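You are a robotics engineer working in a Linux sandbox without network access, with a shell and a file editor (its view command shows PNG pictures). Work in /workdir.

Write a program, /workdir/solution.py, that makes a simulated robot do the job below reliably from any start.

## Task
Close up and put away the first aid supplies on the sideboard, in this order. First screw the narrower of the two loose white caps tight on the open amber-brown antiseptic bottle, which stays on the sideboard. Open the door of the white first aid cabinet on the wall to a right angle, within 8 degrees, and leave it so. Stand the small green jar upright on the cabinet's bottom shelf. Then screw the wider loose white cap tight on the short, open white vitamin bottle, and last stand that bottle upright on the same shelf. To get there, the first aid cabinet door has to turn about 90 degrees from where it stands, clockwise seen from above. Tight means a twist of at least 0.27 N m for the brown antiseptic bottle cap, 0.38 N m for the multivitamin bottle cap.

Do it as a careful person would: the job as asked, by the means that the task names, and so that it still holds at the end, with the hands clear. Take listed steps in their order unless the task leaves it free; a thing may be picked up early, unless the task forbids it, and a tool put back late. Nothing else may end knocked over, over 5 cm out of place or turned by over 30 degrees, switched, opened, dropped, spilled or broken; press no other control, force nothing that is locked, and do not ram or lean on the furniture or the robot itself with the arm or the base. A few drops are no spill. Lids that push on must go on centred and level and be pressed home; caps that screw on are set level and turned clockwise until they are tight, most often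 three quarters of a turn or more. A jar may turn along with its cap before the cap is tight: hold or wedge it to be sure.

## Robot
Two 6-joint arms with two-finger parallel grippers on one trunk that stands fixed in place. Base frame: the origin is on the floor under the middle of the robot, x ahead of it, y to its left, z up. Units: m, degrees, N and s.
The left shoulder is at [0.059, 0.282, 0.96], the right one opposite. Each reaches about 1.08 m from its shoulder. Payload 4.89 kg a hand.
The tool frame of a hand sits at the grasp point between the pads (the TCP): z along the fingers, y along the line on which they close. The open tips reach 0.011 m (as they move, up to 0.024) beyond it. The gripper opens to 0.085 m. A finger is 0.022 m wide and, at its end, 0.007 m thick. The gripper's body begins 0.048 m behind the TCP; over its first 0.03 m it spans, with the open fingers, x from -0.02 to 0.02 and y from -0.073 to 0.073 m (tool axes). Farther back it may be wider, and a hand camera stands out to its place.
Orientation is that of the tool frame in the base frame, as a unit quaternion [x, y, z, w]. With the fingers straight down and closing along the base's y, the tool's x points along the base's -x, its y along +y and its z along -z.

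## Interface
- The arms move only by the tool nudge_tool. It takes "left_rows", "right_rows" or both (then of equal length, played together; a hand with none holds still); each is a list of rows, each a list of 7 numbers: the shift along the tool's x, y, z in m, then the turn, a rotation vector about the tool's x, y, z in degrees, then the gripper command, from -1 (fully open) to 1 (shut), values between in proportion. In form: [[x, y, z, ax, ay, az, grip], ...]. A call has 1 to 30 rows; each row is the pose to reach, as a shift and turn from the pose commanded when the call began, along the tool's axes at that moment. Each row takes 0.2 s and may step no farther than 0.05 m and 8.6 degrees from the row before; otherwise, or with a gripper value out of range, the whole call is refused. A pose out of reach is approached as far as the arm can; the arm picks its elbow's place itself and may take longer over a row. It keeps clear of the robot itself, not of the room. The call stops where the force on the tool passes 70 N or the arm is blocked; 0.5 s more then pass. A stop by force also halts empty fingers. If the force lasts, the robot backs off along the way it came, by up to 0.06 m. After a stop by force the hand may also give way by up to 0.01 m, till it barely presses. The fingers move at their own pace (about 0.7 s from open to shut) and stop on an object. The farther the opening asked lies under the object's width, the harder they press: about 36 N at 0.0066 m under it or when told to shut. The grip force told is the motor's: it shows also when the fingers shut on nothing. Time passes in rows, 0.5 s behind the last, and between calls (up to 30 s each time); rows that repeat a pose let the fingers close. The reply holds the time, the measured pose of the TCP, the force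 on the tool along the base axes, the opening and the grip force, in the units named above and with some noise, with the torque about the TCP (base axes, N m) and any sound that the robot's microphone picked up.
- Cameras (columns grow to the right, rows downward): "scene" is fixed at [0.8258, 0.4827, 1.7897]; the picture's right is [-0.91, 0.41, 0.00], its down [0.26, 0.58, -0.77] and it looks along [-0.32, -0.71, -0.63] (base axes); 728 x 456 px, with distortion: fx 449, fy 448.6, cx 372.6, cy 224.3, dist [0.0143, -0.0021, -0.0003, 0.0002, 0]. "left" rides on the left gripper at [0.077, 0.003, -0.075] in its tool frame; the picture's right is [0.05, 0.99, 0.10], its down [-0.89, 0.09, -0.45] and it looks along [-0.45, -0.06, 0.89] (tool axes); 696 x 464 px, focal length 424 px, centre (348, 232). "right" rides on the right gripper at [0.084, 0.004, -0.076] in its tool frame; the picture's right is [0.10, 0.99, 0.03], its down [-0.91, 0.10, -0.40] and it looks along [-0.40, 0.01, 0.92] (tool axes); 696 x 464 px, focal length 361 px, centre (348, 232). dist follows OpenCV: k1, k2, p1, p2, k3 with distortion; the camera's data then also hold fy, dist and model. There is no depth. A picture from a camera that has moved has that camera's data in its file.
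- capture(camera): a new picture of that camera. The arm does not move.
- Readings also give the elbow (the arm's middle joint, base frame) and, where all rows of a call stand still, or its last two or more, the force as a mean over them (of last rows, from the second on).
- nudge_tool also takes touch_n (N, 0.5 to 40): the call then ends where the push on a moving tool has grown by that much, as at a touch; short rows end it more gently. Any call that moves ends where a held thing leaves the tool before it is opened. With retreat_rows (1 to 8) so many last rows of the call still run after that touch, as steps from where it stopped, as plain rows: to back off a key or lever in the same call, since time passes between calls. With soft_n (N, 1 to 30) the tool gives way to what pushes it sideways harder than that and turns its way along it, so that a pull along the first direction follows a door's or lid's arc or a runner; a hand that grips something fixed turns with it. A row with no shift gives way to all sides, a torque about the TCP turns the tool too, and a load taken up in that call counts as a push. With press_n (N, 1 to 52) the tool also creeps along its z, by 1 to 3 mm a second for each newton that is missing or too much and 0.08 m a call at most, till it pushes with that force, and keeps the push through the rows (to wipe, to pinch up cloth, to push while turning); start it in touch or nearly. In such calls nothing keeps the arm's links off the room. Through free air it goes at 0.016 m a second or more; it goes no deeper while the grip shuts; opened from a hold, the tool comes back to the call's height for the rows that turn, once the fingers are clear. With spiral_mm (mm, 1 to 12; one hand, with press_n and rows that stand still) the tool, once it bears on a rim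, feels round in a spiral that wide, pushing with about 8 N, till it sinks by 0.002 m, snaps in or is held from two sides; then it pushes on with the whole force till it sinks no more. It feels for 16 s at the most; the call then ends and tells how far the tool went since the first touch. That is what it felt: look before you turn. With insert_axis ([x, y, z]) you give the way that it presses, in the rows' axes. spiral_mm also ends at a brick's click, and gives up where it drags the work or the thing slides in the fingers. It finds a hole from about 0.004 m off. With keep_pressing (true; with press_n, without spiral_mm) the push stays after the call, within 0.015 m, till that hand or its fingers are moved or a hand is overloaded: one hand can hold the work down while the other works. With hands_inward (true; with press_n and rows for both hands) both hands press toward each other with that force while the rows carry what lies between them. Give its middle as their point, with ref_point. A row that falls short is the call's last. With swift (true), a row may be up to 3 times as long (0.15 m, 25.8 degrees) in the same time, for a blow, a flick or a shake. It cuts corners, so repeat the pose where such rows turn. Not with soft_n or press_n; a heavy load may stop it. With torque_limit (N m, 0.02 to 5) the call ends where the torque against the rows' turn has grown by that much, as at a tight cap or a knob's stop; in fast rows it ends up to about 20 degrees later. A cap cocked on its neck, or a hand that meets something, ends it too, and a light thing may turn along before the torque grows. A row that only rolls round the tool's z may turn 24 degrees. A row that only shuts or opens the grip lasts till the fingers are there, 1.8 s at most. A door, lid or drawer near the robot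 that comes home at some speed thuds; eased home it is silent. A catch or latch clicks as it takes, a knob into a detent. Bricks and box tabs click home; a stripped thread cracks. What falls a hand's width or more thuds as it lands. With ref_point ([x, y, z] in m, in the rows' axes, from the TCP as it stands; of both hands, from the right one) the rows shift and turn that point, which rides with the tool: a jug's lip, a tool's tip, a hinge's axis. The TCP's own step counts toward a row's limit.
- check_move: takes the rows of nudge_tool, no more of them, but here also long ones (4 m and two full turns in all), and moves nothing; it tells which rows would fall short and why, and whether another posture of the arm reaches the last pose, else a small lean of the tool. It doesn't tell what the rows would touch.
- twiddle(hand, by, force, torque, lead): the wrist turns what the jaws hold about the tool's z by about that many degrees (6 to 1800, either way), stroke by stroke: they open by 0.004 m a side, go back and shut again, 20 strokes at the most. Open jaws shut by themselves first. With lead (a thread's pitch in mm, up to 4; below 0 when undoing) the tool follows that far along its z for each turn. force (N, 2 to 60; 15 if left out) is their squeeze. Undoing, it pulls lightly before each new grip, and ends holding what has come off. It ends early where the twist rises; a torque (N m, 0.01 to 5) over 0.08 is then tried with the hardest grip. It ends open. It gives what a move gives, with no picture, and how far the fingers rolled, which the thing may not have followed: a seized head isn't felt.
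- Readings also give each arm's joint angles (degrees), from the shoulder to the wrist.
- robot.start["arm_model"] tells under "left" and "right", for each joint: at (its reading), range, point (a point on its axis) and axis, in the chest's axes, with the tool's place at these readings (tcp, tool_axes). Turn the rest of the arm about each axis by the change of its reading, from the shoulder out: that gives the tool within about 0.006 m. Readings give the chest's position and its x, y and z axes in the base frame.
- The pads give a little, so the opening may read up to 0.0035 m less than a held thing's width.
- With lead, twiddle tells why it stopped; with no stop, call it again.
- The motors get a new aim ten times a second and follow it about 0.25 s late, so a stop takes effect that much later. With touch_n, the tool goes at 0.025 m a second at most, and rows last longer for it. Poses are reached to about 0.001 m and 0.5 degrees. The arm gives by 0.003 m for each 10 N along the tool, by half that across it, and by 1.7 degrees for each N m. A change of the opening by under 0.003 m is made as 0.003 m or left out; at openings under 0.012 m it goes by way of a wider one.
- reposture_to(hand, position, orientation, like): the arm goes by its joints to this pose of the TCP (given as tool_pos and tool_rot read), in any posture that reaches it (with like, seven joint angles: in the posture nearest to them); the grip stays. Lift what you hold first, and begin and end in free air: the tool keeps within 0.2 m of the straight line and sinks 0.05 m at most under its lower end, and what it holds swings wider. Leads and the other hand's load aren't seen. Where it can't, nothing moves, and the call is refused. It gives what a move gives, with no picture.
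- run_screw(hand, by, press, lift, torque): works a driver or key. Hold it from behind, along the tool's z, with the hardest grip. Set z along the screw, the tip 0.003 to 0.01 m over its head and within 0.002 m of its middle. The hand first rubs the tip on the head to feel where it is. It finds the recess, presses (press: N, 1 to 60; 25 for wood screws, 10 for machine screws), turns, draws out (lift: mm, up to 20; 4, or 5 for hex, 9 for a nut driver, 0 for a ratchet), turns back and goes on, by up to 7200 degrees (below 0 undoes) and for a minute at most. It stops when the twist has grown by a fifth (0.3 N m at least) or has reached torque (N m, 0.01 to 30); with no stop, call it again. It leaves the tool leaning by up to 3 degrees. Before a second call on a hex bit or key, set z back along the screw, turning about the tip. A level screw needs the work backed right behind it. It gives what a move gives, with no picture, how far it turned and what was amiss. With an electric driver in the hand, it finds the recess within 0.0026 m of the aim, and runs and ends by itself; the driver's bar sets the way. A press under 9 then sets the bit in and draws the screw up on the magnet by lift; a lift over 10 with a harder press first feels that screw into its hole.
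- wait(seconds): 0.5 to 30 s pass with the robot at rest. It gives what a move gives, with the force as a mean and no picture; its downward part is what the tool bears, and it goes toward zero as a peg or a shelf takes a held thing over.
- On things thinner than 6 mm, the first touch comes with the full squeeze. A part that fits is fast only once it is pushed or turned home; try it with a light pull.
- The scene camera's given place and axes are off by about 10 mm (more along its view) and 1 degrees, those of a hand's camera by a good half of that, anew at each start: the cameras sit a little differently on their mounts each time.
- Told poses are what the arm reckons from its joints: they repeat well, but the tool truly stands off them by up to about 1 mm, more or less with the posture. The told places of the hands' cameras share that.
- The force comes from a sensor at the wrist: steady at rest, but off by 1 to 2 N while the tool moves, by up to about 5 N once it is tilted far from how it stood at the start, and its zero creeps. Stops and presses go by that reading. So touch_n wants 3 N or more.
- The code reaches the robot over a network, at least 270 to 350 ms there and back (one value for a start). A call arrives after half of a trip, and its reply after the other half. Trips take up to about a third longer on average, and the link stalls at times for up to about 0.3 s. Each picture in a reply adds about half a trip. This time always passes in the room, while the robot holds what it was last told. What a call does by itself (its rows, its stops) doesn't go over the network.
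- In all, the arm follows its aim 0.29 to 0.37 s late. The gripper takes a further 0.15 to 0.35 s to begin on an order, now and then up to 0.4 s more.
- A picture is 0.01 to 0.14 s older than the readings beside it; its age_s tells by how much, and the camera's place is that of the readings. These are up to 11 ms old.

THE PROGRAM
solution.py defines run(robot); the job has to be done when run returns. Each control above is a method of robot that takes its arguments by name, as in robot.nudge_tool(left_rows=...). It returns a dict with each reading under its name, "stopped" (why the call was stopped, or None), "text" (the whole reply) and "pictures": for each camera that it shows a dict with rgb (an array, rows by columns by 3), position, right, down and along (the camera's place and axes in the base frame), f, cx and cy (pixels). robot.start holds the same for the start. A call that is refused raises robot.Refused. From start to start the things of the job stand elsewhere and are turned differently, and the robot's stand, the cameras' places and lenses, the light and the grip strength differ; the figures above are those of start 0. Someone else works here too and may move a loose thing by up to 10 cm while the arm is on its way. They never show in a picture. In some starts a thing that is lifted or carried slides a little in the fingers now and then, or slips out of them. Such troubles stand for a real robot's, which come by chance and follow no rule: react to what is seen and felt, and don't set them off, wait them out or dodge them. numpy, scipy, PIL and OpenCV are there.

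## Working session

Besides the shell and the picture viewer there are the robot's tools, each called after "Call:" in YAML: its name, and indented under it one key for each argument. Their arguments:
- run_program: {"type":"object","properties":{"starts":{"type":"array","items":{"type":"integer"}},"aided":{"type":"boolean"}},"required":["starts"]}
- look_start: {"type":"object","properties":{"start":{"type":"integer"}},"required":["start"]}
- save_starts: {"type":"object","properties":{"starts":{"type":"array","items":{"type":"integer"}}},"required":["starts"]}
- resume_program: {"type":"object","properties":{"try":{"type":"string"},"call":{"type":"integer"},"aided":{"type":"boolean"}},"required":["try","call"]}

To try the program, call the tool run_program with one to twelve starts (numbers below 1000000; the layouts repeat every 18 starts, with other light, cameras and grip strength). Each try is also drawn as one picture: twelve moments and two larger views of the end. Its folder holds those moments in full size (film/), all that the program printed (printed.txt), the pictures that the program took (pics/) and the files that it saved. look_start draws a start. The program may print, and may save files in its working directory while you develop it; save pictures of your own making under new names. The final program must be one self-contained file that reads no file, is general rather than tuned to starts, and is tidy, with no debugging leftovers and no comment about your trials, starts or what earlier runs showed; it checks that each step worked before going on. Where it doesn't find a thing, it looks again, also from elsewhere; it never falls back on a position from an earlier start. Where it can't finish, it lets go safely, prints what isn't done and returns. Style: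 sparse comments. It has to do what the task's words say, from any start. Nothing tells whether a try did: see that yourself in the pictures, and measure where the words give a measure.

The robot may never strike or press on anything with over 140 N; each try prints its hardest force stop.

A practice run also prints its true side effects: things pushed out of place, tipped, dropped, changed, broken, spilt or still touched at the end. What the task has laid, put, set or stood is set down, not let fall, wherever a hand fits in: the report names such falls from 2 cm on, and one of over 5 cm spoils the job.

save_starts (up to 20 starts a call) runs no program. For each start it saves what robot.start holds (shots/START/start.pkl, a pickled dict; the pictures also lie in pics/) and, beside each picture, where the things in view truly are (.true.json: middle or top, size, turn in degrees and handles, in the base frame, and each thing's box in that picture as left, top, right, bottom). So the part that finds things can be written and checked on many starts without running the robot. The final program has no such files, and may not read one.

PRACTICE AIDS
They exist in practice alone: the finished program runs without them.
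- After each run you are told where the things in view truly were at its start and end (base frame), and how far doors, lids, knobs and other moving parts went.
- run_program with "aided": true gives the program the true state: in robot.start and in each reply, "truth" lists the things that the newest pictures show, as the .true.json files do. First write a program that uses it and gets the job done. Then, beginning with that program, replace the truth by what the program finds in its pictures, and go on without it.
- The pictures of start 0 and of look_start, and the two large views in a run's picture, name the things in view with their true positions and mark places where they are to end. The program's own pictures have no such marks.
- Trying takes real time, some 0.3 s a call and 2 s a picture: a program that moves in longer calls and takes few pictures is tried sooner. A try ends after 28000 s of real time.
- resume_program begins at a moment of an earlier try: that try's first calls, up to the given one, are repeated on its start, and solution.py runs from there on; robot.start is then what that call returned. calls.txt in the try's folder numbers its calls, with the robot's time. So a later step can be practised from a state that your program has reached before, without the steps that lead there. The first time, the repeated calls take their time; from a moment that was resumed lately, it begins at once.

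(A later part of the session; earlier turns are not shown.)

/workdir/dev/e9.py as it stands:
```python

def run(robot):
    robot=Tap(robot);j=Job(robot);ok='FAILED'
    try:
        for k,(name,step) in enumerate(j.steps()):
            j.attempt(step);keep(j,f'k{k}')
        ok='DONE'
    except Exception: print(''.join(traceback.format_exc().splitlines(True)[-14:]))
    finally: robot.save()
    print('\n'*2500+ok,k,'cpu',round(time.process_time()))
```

Call:
run_program:
  starts: [0,1,2,4,5,7,8,9]
  aided: true

```text
start 0: the program ran to its end; ended at 628 s after 176 calls; force stops 0; side effects: antiseptic bottle tipped; antiseptic bottle was pushed out of place; picture: runs/019_start0/film.png
truly, at the start (base frame, m): brown antiseptic bottle middle [0.723, -0.474, 0.866], turned -115.0 degrees; first aid cabinet door middle [0.687, -0.572, 1.35], turned to 0.0 degrees (shut 0.0, open 105.0); green balm jar middle [0.66, -0.35, 0.825], turned 37.0 degrees; multivitamin bottle middle [0.433, -0.542, 0.848], turned -169.0 degrees
truly, at the end (base frame, m): brown antiseptic bottle middle [0.569, -0.506, 0.825], turned -153.0 degrees; first aid cabinet door middle [0.687, -0.572, 1.35], turned to 0.0 degrees (shut 0.0, open 105.0); green balm jar middle [0.66, -0.35, 0.825], turned 37.0 degrees; multivitamin bottle middle [0.433, -0.542, 0.848], turned -169.0 degrees; brown antiseptic bottle cap middle [0.598, -0.563, 0.825], turned 27.0 degrees; balm jar lid middle [0.66, -0.35, 0.847], turned 37.0 degrees; multivitamin bottle cap middle [0.499, -0.495, 0.809], turned -3.0 degrees; lid middle [0.768, -0.595, 0.929], turned -76.0 degrees; medicine bottle middle [0.768, -0.595, 0.868], turned -76.0 degrees; teaspoon middle [0.717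, -0.243, 0.807], turned -138.0 degrees; surface cleaner bottle middle [0.849, -0.462, 0.912], turned -166.0 degrees; tumbler middle [0.812, -0.291, 0.846], turned -106.0 degrees; surface cleaner bottle trigger middle [0.879, -0.455, 0.98], turned to -0.0 degrees (shut 0.0, open 20.0); water bottle middle [0.939, -0.351, 0.906], turned -73.0 degrees; lid middle [0.939, -0.351, 1.01], turned -73.0 degrees; tumbler middle [0.814, -0.07, 0.846], turned -130.0 degrees
truly, parts that move: first aid cabinet door turns from 0 (shut) to 105 (open) degrees: 0 at the start, 0 to 0 on the way, 0 at the end; surface cleaner bottle trigger turns from 0 (shut) to 20 (open) degrees: -0 at the start, -0 to -0 on the way, -0 at the end; right sideboard door turns from 0 (shut) to 108 (open) degrees: 0 at the start, 0 to 0 on the way, 0 at the end


















































































































































































































































































































































































































































































































































































































































































































































































































































































































































































































































































































































































































































































































































































































































































































































































































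

































































































































































































































































































































































































































































































































































































































































































































































































































































































































































FAILED 1 cpu 97

start 1: the program ran to its end; ended at 598 s after 182 calls; force stops 0; side effects: none; picture: runs/019_start1/film.png
truly, at the start (base frame, m): brown antiseptic bottle middle [0.873, -0.108, 0.872], turned 160.0 degrees; first aid cabinet door middle [0.874, -0.007, 1.355], turned to 0.0 degrees (shut 0.0, open 105.0); green balm jar middle [0.714, 0.15, 0.831], turned 96.0 degrees; multivitamin bottle middle [0.645, 0.087, 0.854], turned -95.0 degrees
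truly, at the end (base frame, m): brown antiseptic bottle middle [0.876, -0.107, 0.872], turned 161.0 degrees; first aid cabinet door middle [0.696, 0.181, 1.355], turned to 91.8 degrees (shut 0.0, open 105.0); green balm jar middle [0.915, -0.12, 1.163], turned 98.0 degrees; bottom first aid cabinet shelf top [0.947, -0.01, 1.138], turned -93.0 degrees; multivitamin bottle middle [0.922, -0.03, 1.186], turned -88.0 degrees; multivitamin bottle cap middle [0.922, -0.03, 1.228], turned -151.0 degrees; balm jar lid middle [0.915, -0.12, 1.185], turned 98.0 degrees; box of plasters middle [0.953, 0.098, 1.19], turned -92.0 degrees; vitamin D bottle middle [0.953, 0.098, 1.335], turned -92.0 degrees; paracetamol box middle [0.952, 0.072, 1.467], turned -93.0 degrees; lid middle [0.94, -0.001, 0.935], turned -137.0 degrees; brown antiseptic bottle cap middle [0.876, -0.107, 0.933], turned -41.0 degrees; surface cleaner bottle trigger middle [0.975, 0.187, 0.986], turned to -0.0 degrees (shut 0.0, open 20.0); medicine bottle middle [0.94, -0.001, 0.874], turned -137.0 degrees; surface cleaner bottle middle [0.945, 0.18, 0.918], turned -168.0 degrees; lid middle [0.942, 0.308, 1.016], turned -60.0 degrees
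truly, parts that move: first aid cabinet door turns from 0 (shut) to 105 (open) degrees: 0 at the start, 0 to 91.8 on the way, 91.8 at the end; kitchen scale tare button slides from 0 (shut) to 2 (open) mm: -0 at the start, -0 to -0 on the way, -0 at the end; surface cleaner bottle trigger turns from 0 (shut) to 20 (open) degrees: -0 at the start, -0 to -0 on the way, -0 at the end; right sideboard door turns from 0 (shut) to 108 (open) degrees: 0 at the start, 0 to 0 on the way, 0 at the end













































































































































































































































































































































































































































































































































































































































































































































































































































































































































































































































































































































































































































































































































































































































































































































































































































































































































































































































































































































































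








































































































































































































































































































































































































































































































































































































DONE 7 cpu 58

start 2: the program ran to its end; ended at 297 s after 84 calls; force stops 0; side effects: none; picture: runs/019_start2/film.png
truly, at the start (base frame, m): brown antiseptic bottle middle [0.819, 0.036, 0.862], turned -31.0 degrees; first aid cabinet door middle [0.881, -0.125, 1.345], turned to 0.0 degrees (shut 0.0, open 105.0); green balm jar middle [0.727, 0.06, 0.821], turned 96.0 degrees; multivitamin bottle middle [0.642, -0.261, 0.844], turned -15.0 degrees
truly, at the end (base frame, m): brown antiseptic bottle middle [0.819, 0.038, 0.862], turned -30.0 degrees; first aid cabinet door middle [0.881, -0.125, 1.345], turned to 0.0 degrees (shut 0.0, open 105.0); green balm jar middle [0.727, 0.06, 0.821], turned 96.0 degrees; multivitamin bottle middle [0.642, -0.261, 0.844], turned -15.0 degrees; balm jar lid middle [0.727, 0.06, 0.843], turned 96.0 degrees; multivitamin bottle cap middle [0.69, -0.149, 0.805], turned 82.0 degrees; teaspoon middle [0.702, 0.23, 0.803], turned -75.0 degrees; brown antiseptic bottle cap middle [0.824, -0.163, 0.804], turned 31.0 degrees; surface cleaner bottle middle [0.97, 0.062, 0.908], turned -74.0 degrees; surface cleaner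 bottle trigger middle [0.961, 0.092, 0.976], turned to -0.0 degrees (shut 0.0, open 20.0); lid middle [0.963, -0.095, 0.925], turned -124.0 degrees; medicine bottle middle [0.963, -0.095, 0.864], turned -124.0 degrees; tumbler middle [0.849, 0.27, 0.842], turned -126.0 degrees; water bottle middle [0.979, 0.188, 0.902], turned -83.0 degrees; lid middle [0.979, 0.188, 1.006], turned -83.0 degrees; measuring jug middle [0.961, 0.357, 0.868], turned -91.0 degrees
truly, parts that move: first aid cabinet door turns from 0 (shut) to 105 (open) degrees: 0 at the start, 0 to 0 on the way, 0 at the end; kitchen scale tare button slides from 0 (shut) to 2 (open) mm: -0 at the start, -0 to -0 on the way, -0 at the end; surface cleaner bottle trigger turns from 0 (shut) to 20 (open) degrees: -0 at the start, -0 to -0 on the way, -0 at the end


















































































































































































































































































































































































































































































































































































































































































































































































































































































































































































































































































































































































































































































































































































































































































































































































































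

































































































































































































































































































































































































































































































































































































































































































































































































































































































































































FAILED 1 cpu 59

start 4: the program ran to its end; ended at 823 s after 252 calls; force stops 0; side effects: none; picture: runs/019_start4/film.png
truly, at the start (base frame, m): brown antiseptic bottle middle [0.846, -0.088, 0.861], turned 143.0 degrees; first aid cabinet door middle [0.877, -0.15, 1.344], turned to 0.0 degrees (shut 0.0, open 105.0); green balm jar middle [0.765, -0.026, 0.82], turned 65.0 degrees; multivitamin bottle middle [0.631, -0.276, 0.843], turned 15.0 degrees
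truly, at the end (base frame, m): brown antiseptic bottle middle [0.849, -0.088, 0.861], turned 142.0 degrees; first aid cabinet door middle [0.706, 0.042, 1.344], turned to 91.5 degrees (shut 0.0, open 105.0); green balm jar middle [0.916, -0.241, 1.152], turned 75.0 degrees; multivitamin bottle middle [0.925, -0.152, 1.175], turned 56.0 degrees; multivitamin bottle cap middle [0.925, -0.152, 1.217], turned 179.0 degrees; balm jar lid middle [0.916, -0.241, 1.174], turned 75.0 degrees; vitamin D bottle middle [0.95, -0.156, 1.324], turned -97.0 degrees; box of plasters middle [0.959, -0.049, 1.179], turned -94.0 degrees; body butter jar middle [0.94, -0.264, 1.301], turned -98.0 degrees; vitamin D bottle middle [0.959, -0.049, 1.324], turned -94.0 degrees; vitamin D bottle cap middle [0.95, -0.156, 1.367], turned -97.0 degrees; lid middle [0.94, -0.264, 1.324], turned -98.0 degrees; vitamin D bottle cap middle [0.959, -0.049, 1.367], turned -94.0 degrees; paracetamol box middle [0.957, -0.075, 1.456], turned -95.0 degrees; cold relief box middle [0.942, -0.238, 1.456], turned -97.0 degrees; brown antiseptic bottle cap middle [0.849, -0.088, 0.922], turned 48.0 degrees
truly, parts that move: first aid cabinet door turns from 0 (shut) to 105 (open) degrees: 0 at the start, 0 to 91.5 on the way, 91.5 at the end; kitchen scale tare button slides from 0 (shut) to 2 (open) mm: -0 at the start, -0 to -0 on the way, -0 at the end; surface cleaner bottle trigger turns from 0 (shut) to 20 (open) degrees: -0 at the start, -0 to -0 on the way, -0 at the end; top sideboard drawer slides from 0 (shut) to 308 (open) mm: 0 at the start, 0 to 0 on the way, 0 at the end; right sideboard door turns from 0 (shut) to 108 (open) degrees: 0 at the start, 0 to 0 on the way, 0 at the end



























































































































































































































































































































































































































































































































































































































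


























































































































































































































































































































































































































































































































































































































































































































































































































































































































































































































































































































































































































































































































































































































































































































































































































































































































































































































































































































































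DONE 7 cpu 84

start 5: the program ran to its end; ended at 660 s after 208 calls; force stops 0; side effects: none; picture: runs/019_start5/film.png
truly, at the start (base frame, m): brown antiseptic bottle middle [0.88, -0.17, 0.859], turned 68.0 degrees; first aid cabinet door middle [0.804, -0.007, 1.343], turned to 0.0 degrees (shut 0.0, open 105.0); green balm jar middle [0.681, 0.118, 0.818], turned 105.0 degrees; multivitamin bottle middle [0.567, -0.084, 0.841], turned 14.0 degrees
truly, at the end (base frame, m): brown antiseptic bottle middle [0.882, -0.168, 0.859], turned 51.0 degrees; first aid cabinet door middle [0.613, 0.165, 1.343], turned to 91.3 degrees (shut 0.0, open 105.0); green balm jar middle [0.854, -0.094, 1.15], turned 104.0 degrees; multivitamin bottle middle [0.846, -0.005, 1.173], turned 23.0 degrees; multivitamin bottle cap middle [0.846, -0.005, 1.216], turned -144.0 degrees; balm jar lid middle [0.854, -0.094, 1.172], turned 104.0 degrees; vitamin D bottle middle [0.877, -0.005, 1.323], turned -90.0 degrees; box of plasters middle [0.875, 0.103, 1.178], turned -87.0 degrees; body butter jar middle [0.879, -0.113, 1.299], turned -92.0 degrees; vitamin D bottle middle [0.875, 0.103, 1.323], turned -87.0 degrees; lid middle [0.879, -0.113, 1.323], turned -92.0 degrees; vitamin D bottle cap middle [0.877, -0.005, 1.365], turned -90.0 degrees; vitamin D bottle cap middle [0.875, 0.103, 1.365], turned -87.0 degrees; paracetamol box middle [0.875, 0.077, 1.455], turned -89.0 degrees; cold relief box middle [0.879, -0.087, 1.455], turned -91.0 degrees; lid middle [0.911, -0.024, 0.923], turned -53.0 degrees
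truly, parts that move: first aid cabinet door turns from 0 (shut) to 105 (open) degrees: 0 at the start, 0 to 91.3 on the way, 91.3 at the end; kitchen scale tare button slides from 0 (shut) to 2 (open) mm: -0 at the start, -0 to -0 on the way, -0 at the end; surface cleaner bottle trigger turns from 0 (shut) to 20 (open) degrees: -0 at the start, -0 to -0 on the way, -0 at the end; top sideboard drawer slides from 0 (shut) to 308 (open) mm: 0 at the start, 0 to 0 on the way, 0 at the end; right sideboard door turns from 0 (shut) to 108 (open) degrees: 0 at the start, 0 to 0 on the way, 0 at the end
































































































































































































































































































































































































































































































































































































































































































































































































































































































































































































































































































































































































































































































































































































































































































































































































































































































































































































































































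





















































































































































































































































































































































































































































































































































































































































































































DONE 7 cpu 67

start 7: the program ran to its end; ended at 904 s after 241 calls; force stops 0; side effects: tablet tipped; tablet was pushed out of place; picture: runs/019_start7/film.png
truly, at the start (base frame, m): brown antiseptic bottle middle [0.59, -0.678, 0.867], turned 39.0 degrees; first aid cabinet door middle [0.536, -0.703, 1.35], turned to 0.0 degrees (shut 0.0, open 105.0); green balm jar middle [0.546, -0.511, 0.826], turned 40.0 degrees; multivitamin bottle middle [0.241, -0.655, 0.849], turned 117.0 degrees
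truly, at the end (base frame, m): brown antiseptic bottle middle [0.59, -0.679, 0.867], turned 37.0 degrees; first aid cabinet door middle [0.545, -0.446, 1.35], turned to 91.0 degrees (shut 0.0, open 105.0); green balm jar middle [0.557, -0.746, 1.158], turned -10.0 degrees; multivitamin bottle middle [0.497, -0.803, 1.181], turned 118.0 degrees; multivitamin bottle cap middle [0.497, -0.803, 1.223], turned 176.0 degrees; balm jar lid middle [0.557, -0.746, 1.18], turned -10.0 degrees; box of plasters middle [0.666, -0.686, 1.185], turned -137.0 degrees; vitamin D bottle middle [0.666, -0.686, 1.33], turned -137.0 degrees; vitamin D bottle cap middle [0.666, -0.686, 1.372], turned -137.0 degrees; lid middle [0.595, -0.791, 0.93], turned -178.0 degrees; brown antiseptic bottle cap middle [0.59, -0.679, 0.928], turned 2.0 degrees; paracetamol box middle [0.647, -0.704, 1.462], turned -139.0 degrees; surface cleaner bottle trigger middle [0.735, -0.661, 0.981], turned to -0.0 degrees (shut 0.0, open 20.0); medicine bottle middle [0.595, -0.791, 0.869], turned -178.0 degrees; surface cleaner bottle middle [0.706, -0.673, 0.913], turned -157.0 degrees; lid middle [0.804, -0.579, 1.011], turned -70.0 degrees
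truly, parts that move: first aid cabinet door turns from 0 (shut) to 105 (open) degrees: 0 at the start, 0 to 91 on the way, 91 at the end; kitchen scale tare button slides from 0 (shut) to 2 (open) mm: -0 at the start, -0 to -0 on the way, -0 at the end; surface cleaner bottle trigger turns from 0 (shut) to 20 (open) degrees: -0 at the start, -0 to -0 on the way, -0 at the end; top sideboard drawer slides from 0 (shut) to 308 (open) mm: 0 at the start, 0 to 0 on the way, 0 at the end; right sideboard door turns from 0 (shut) to 108 (open) degrees: 0 at the start, 0 to 0 on the way, 0 at the end




































































































































































































































































































































































































































































































































































































































































































































































































































































































































































































































































































































































































































































































































































































































































































































































































































































































































































































































































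
















































































































































































































































































































































































































































































































































































































































































































DONE 7 cpu 125

start 8: the program ran to its end; ended at 523 s after 161 calls; force stops 0; side effects: none; picture: runs/019_start8/film.png
truly, at the start (base frame, m): brown antiseptic bottle middle [0.893, 0.163, 0.871], turned -145.0 degrees; first aid cabinet door middle [0.894, 0.023, 1.355], turned to 0.0 degrees (shut 0.0, open 105.0); green balm jar middle [0.741, 0.135, 0.83], turned 85.0 degrees; multivitamin bottle middle [0.649, -0.147, 0.853], turned 165.0 degrees
truly, at the end (base frame, m): brown antiseptic bottle middle [0.886, 0.164, 0.871], turned -153.0 degrees; first aid cabinet door middle [0.702, 0.193, 1.355], turned to 91.2 degrees (shut 0.0, open 105.0); green balm jar middle [0.942, -0.065, 1.162], turned 67.0 degrees; bottom first aid cabinet shelf top [0.967, 0.026, 1.137], turned -88.0 degrees; multivitamin bottle middle [0.947, 0.026, 1.185], turned -167.0 degrees; multivitamin bottle cap middle [0.947, 0.026, 1.228], turned -113.0 degrees; balm jar lid middle [0.942, -0.065, 1.184], turned 67.0 degrees; box of plasters middle [0.964, 0.134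, 1.19], turned -87.0 degrees; vitamin D bottle middle [0.964, 0.134, 1.335], turned -87.0 degrees; vitamin D bottle cap middle [0.964, 0.134, 1.377], turned -87.0 degrees; paracetamol box middle [0.965, 0.108, 1.467], turned -88.0 degrees; surface cleaner bottle trigger middle [0.982, 0.202, 0.985], turned to -0.0 degrees (shut 0.0, open 20.0); brown antiseptic bottle cap middle [0.886, 0.164, 0.932], turned 4.0 degrees; lid middle [0.983, 0.301, 1.015], turned -25.0 degrees; surface cleaner bottle middle [0.981, 0.171, 0.918], turned -91.0 degrees; medicine bottle middle [0.992, -0.001, 0.873], turned -79.0 degrees
truly, parts that move: first aid cabinet door turns from 0 (shut) to 105 (open) degrees: 0 at the start, 0 to 91.2 on the way, 91.2 at the end; kitchen scale tare button slides from 0 (shut) to 2 (open) mm: -0 at the start, -0 to -0 on the way, -0 at the end; surface cleaner bottle trigger turns from 0 (shut) to 20 (open) degrees: -0 at the start, -0 to -0 on the way, -0 at the end; right sideboard door turns from 0 (shut) to 108 (open) degrees: 0 at the start, 0 to 0 on the way, 0 at the end




























































































































































































































































































































































































































































































































































































































































































































































































































































































































































































































































































































































































































































































































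

























































































































































































































































































































































































































































































































































































































































































































































































































































































































































































































































































































































































































































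DONE 7 cpu 52

start 9: the program ran to its end; ended at 716 s after 221 calls; force stops 0; side effects: balm jar tipped; antiseptic bottle tipped; antiseptic bottle was pushed out of place; balm jar/cap was dropped, not set down; picture: runs/019_start9/film.png
truly, at the start (base frame, m): brown antiseptic bottle middle [0.759, -0.104, 0.864], turned 61.0 degrees; first aid cabinet door middle [0.804, -0.131, 1.348], turned to 0.0 degrees (shut 0.0, open 105.0); green balm jar middle [0.642, 0.058, 0.823], turned 66.0 degrees; multivitamin bottle middle [0.733, -0.275, 0.846], turned 176.0 degrees
truly, at the end (base frame, m): brown antiseptic bottle middle [0.841, -0.061, 0.823], turned 133.0 degrees; first aid cabinet door middle [0.633, 0.062, 1.348], turned to 91.5 degrees (shut 0.0, open 105.0); multivitamin bottle middle [0.733, -0.275, 0.846], turned 176.0 degrees; multivitamin bottle cap middle [0.615, -0.159, 0.807], turned 118.0 degrees
truly, parts that move: first aid cabinet door turns from 0 (shut) to 105 (open) degrees: 0 at the start, 0 to 91.5 on the way, 91.5 at the end; kitchen scale tare button slides from 0 (shut) to 2 (open) mm: -0 at the start, -0 to -0 on the way, -0 at the end; surface cleaner bottle trigger turns from 0 (shut) to 20 (open) degrees: -0 at the start, -0 to -0 on the way, -0 at the end





































































































































































































































































































































































































































































































































































































































































































































































































































































































































































































































































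














































































































































































































































































































































































































































































































































































































































































































































































































































































































































































































































































































































































































































































































































































































































































































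FAILED 5 cpu 68
```

```bash
cd /workdir; for d in runs/019_*; do echo $d; grep -E "TROUBLE|   # |Error|angle|tight" $d/printed.txt | cut -c1-220; done
```

```text
runs/019_start0
TROUBLE # 63 Trouble('the narrow cap is not where it should be')
TROUBLE # 118 Trouble('the narrow cap is not where it should be')
   # 172 nudge_tool {'stopped': 'stopped in row 9 (left hand): the held thing left the tool'}
TROUBLE # 176 Trouble('stopped in row 9 (left hand): the held thing left the tool; the commanded pose is now the measured one')
runs/019_start1
  tight 451 0.1198 0.79
  angle 92.0 [-0.75 -0.05  0.5 ]
  tight 270 0.0832 0.78
runs/019_start2
TROUBLE # 30 Trouble('the left hand has missed the antiseptic bottle')
TROUBLE # 57 Trouble('the left hand has missed the antiseptic bottle')
TROUBLE # 84 Trouble('the left hand has missed the antiseptic bottle')
runs/019_start4
  tight 450 0.1194 0.89
  angle 19.0 [-0.77  0.    0.48]
  angle 91.8 [-0.73  0.01  0.49]
TROUBLE # 145 Trouble('the wide cap is not where it should be')
TROUBLE # 168 Trouble('the antiseptic bottle is not to be seen')
  tight 263 0.0824 0.84
runs/019_start5
  tight 452 0.1196 0.84
TROUBLE # 78 Trouble('the antiseptic bottle has slipped out')
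  angle 91.4 [-0.76 -0.04  0.5 ]
  tight 260 0.0824 1.12
runs/019_start7
  tight 450 0.1199 0.9
  angle 32.2 [-0.77 -0.12  0.51]
  angle 91.0 [-0.74 -0.12  0.5 ]
  tight 270 0.0819 1.05
TROUBLE # 202 Trouble('the left arm took another posture than planned')
runs/019_start8
  tight 450 0.1194 0.64
  angle 91.6 [-0.74 -0.04  0.51]
  tight 270 0.0826 1.07
runs/019_start9
TROUBLE # 53 Trouble('the narrow cap is not where it should be')
  tight 450 0.1196 0.56
  angle 91.4 [-0.75 -0.02  0.5 ]
   # 176 nudge_tool {'heard': 'thud, thud, thud'}
   # 177 nudge_tool {'heard': 'thud, thud, thud'}
TROUBLE # 177 Trouble('the green jar has slipped out')
TROUBLE # 199 Trouble('the green jar is not to be seen')
TROUBLE # 221 Trouble('the green jar is not to be seen')
```

```bash
cd /workdir; sed -i "s/print('\\\\n'\*2500+ok/print(ok/" dev/e9.py; f(){ echo == $1; grep -vE "^$|^kept|File|\^\^|~~" runs/019_start$1/printed.txt | sed -E 's/ +/ /g; s/antiseptic bottle/B/; s/vitamin bottle/V/' | cut -c1-170 | sed -n "$2"; }; f 0 1,34p; f 2 1,3p; f 9 '1,12p;26,33p'; f 5 '12,20p'; grep -B1 "TROUBLE # 145" runs/019_start4/printed.txt; grep -B7 "TROUBLE" runs/019_start7/printed.txt
```

```text
== 0
plan S:r(-1, 1) p12+ y30>20 [-0.28 0.31] d0.11 | l(1, 1) p28- y10>10 [-0.28 0.31] d0.00 | r(1, 1) p90- y150>180 [-0.28 0.31] d0.14 | r(1, 1) p90- y70>-50 [-0.28 0.31] d0.
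 sight #28 B agr 0.76 fill 0.67 off [1.8 1.6 0. ] err [ 2.4 2.2 -0.6] 0
 held # 31 [-3. -0.1 0.5] 0 0.0476
 held # 33 [-2.7 0.1 -0.2] 0 0.0476
 lower True [ 0.0003 0.0004 0.0003 -0.0049]
 sight #37 B agr 0.70 fill 0.75 off [0.4 1.6 0. ] err [ 2.7 2.6 -0.6] 0
 sight #44 B agr 0.66 fill 0.72 off [-4.3 -2.9 0. ] err [-1.6 -0.3 -0.6] 0
 sight #49 narrow cap agr 0.72 fill 0.83 off [1.7 0.3 0. ] err [ 1.2 0.1 -0.6] 0
 held # 52 [1. 0. 0.5] 0 0.03
 held # 54 [1.2 0.1 2.3] 0 0.03
 sight #55 narrow cap agr 0.33 fill 0.00 off [-1.7 -2.7 0. ] err [-0.5 -2.5 -2.3] 0
 held # 56 [1.2 0.1 2.3] 0 0.03
TROUBLE # 63 Trouble('the narrow cap is not where it should be')
plan l(1, 1) p28- y10>0 [-0.28 0.28] d0.03 | r(1, 1) p90- y170>180 [-0.28 0.28] d0.11 | r(1, 1) p90- y60>-60 [-0.28 0.28] d0.00
 sight #92 B agr 0.68 fill 0.72 off [-1.7 -0.7 0. ] err [-2.5 -1.1 -0.6] 0
 held # 95 [2.7 0.9 0.5] 0 0.0488
 held # 97 [ 2.4 0.3 -0.5] 0 0.0488
 lower True [ 0.0006 -0.0009 0.0004 0.0024]
 sight #104 narrow cap agr 0.76 fill 0.83 off [1.4 0.5 0. ] err [ 1.2 0.3 -0.6] 0
 held # 107 [1.3 0.3 0.1] 0 0.03
 held # 109 [ 1.1 0.5 -0.3] 0 0.03
 sight #110 narrow cap agr 0.00 fill 0.00 off [-7. 5. 0.] err [-5.9 5.5 0.3] 0
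 held # 111 [ 1.1 0.5 -0.3] 0 0.03
TROUBLE # 118 Trouble('the narrow cap is not where it should be')
plan l(1, 1) p28- y-50>-50 [-0.31 0.25] d0.04 | r(1, 1) p90- y170>180 [-0.31 0.25] d0.11 | r(1, 1) p90- y10>-110 [-0.31 0.25] d0.00
 sight #147 B agr 0.67 fill 0.83 off [-1.4 1.8 0. ] err [-1.8 1.5 -0.6] 0
 held # 150 [2. 0.6 0.3] 0 0.048
 held # 152 [2.3 0.5 0.2] 0 0.048
 lower True [ 0.0001 -0. 0.0003 0.0032]
 sight #159 narrow cap agr 0.73 fill 0.83 off [1.6 0.3 0. ] err [ 1.7 0.3 -0.6] 0
 held # 162 [ 0.3 -0.3 0.8] 0 0.03
 held # 164 [0.3 0.2 3.8] 0 0.0296
 sight #165 narrow cap agr 0.56 fill 0.77 off [-3.9 1.3 0. ] err [-3.7 1.5 -3.8] 0
 touch [ 0.0001 0.0006 0.0052 -0.0007]
== 2
plan l(1, 1) p22- y20>10 [-0.28 0.34] d0.09 | r(1, 1) p80- y-20>0 [-0.28 0.34] d0.16 | r(1, 1) p90- y70>-50 [-0.28 0.34] d0.00
 sight #26 B agr 0.69 fill 0.63 off [1.4 0.5 0. ] err [0.4 0.1 0.4] 0
 clasp 0.0437 0.05
== 9
plan l(1, 1) p28- y-20>10 [-0.26 0.28] d0.07 | r(1, 1) p90- y140>140 [-0.26 0.28] d0.11 | r(1, 1) p90- y70>-50 [-0.26 0.28] d0.00
 sight #28 B agr 0.68 fill 0.82 off [2. 0.3 0. ] err [2.5 0.3 0. ] 0
 held # 31 [-1.9 0.5 -0.6] 0 0.0477
 held # 33 [-3.2 -0.4 -0.9] 0 0.0477
 lower True [-0. -0. 0.0009 0.0001]
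 sight #39 narrow cap agr 0.76 fill 0.82 off [ 2.3 -2.1 0. ] err [ 1.2 -2.3 0. ] 0
 held # 42 [ 3.2 -0.4 -0.6] 0 0.03
 held # 44 [ 3.2 0. -0.1] 0 0.03
 sight #45 narrow cap agr 0.37 fill 0.75 off [ 0.4 -0.1 0. ] err [ 2.9 -2.2 0.1] 0
 held # 46 [ 3.2 0. -0.1] 0 0.03
TROUBLE # 53 Trouble('the narrow cap is not where it should be')
plan l(1, 1) p28- y-40>-40 [-0.26 0.28] d0.00 | r(1, 1) p90- y-110>-90 [-0.26 0.28] d0.11 | r(1, 1) p90- y20>-100 [-0.26 0.28] d0.00
 held # 126 [-1.5 -0.6 -0. ] 0 0.0462
 lower True [ 0.0003 -0.0012 0.001 0.0003]
plan r(1, 1) p28- y10>-20 [-0.18 0.27] d0.07
 sight #134 B agr 0.73 fill 0.73 off [-5.2 0.5 0. ] err [-3.9 -1.5 0. ] 0
 held # 137 [ 5.1 0.3 -0.2] 0 0.0481
 held # 139 [ 4.5 0.6 -0.3] 0 0.0481
 lower True [0.0002 0.0002 0.0004 0.0006]
 sight #143 B agr 0.59 fill 0.82 off [ 6.1 -2.2 0. ] err [ 1.5 -1.5 0. ] 0
== 5
 tight 452 0.1196 0.84
 held # 71 [ 1.1 -1.1 1.2] 0 0.0442
 held # 73 [ 0.9 -0.2 1.5] 0 0.0435
 held # 75 [ 0.7 -0.3 1.4] 0 0.0435
TROUBLE # 78 Trouble('the B has slipped out')
plan r(1, 1) p28- y50>30 [-0.07 0.08] d0.00
 sight #100 B agr 0.65 fill 0.56 off [-0.2 -0.7 0. ] err [-0.5 -1.4 -1.7] 0
 held # 103 [ 2.3 -0.7 1.4] 0 0.0442
 held # 105 [ 2. -0.6 1.4] 0 0.0442
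  held # 138 [ 0.3 -0.7 -0.7] 0 0.0431
TROUBLE # 145 Trouble('the wide cap is not where it should be')
  held # 176 [-0.1 -0.6  0.4] 0 0.0432
  sight #177 wide cap agr 0.73 fill 0.82 off [0.8 1.2 0. ] err [ 1.3  1.1 -0.4] 0
  touch [ 0.0007 -0.0004  0.0011  0.0016]
  sight #183 wide cap agr 0.69 fill 0.78 off [ 0.7 -1.2  0. ] err [ 0.9  0.7 -1. ] 0
  tight 270 0.0819 1.05
kept k6 call 200 t 741
plan r(-1, 1) p15+ y0>0 [-0.09  0.15] d0.29
TROUBLE # 202 Trouble('the left arm took another posture than planned')
```

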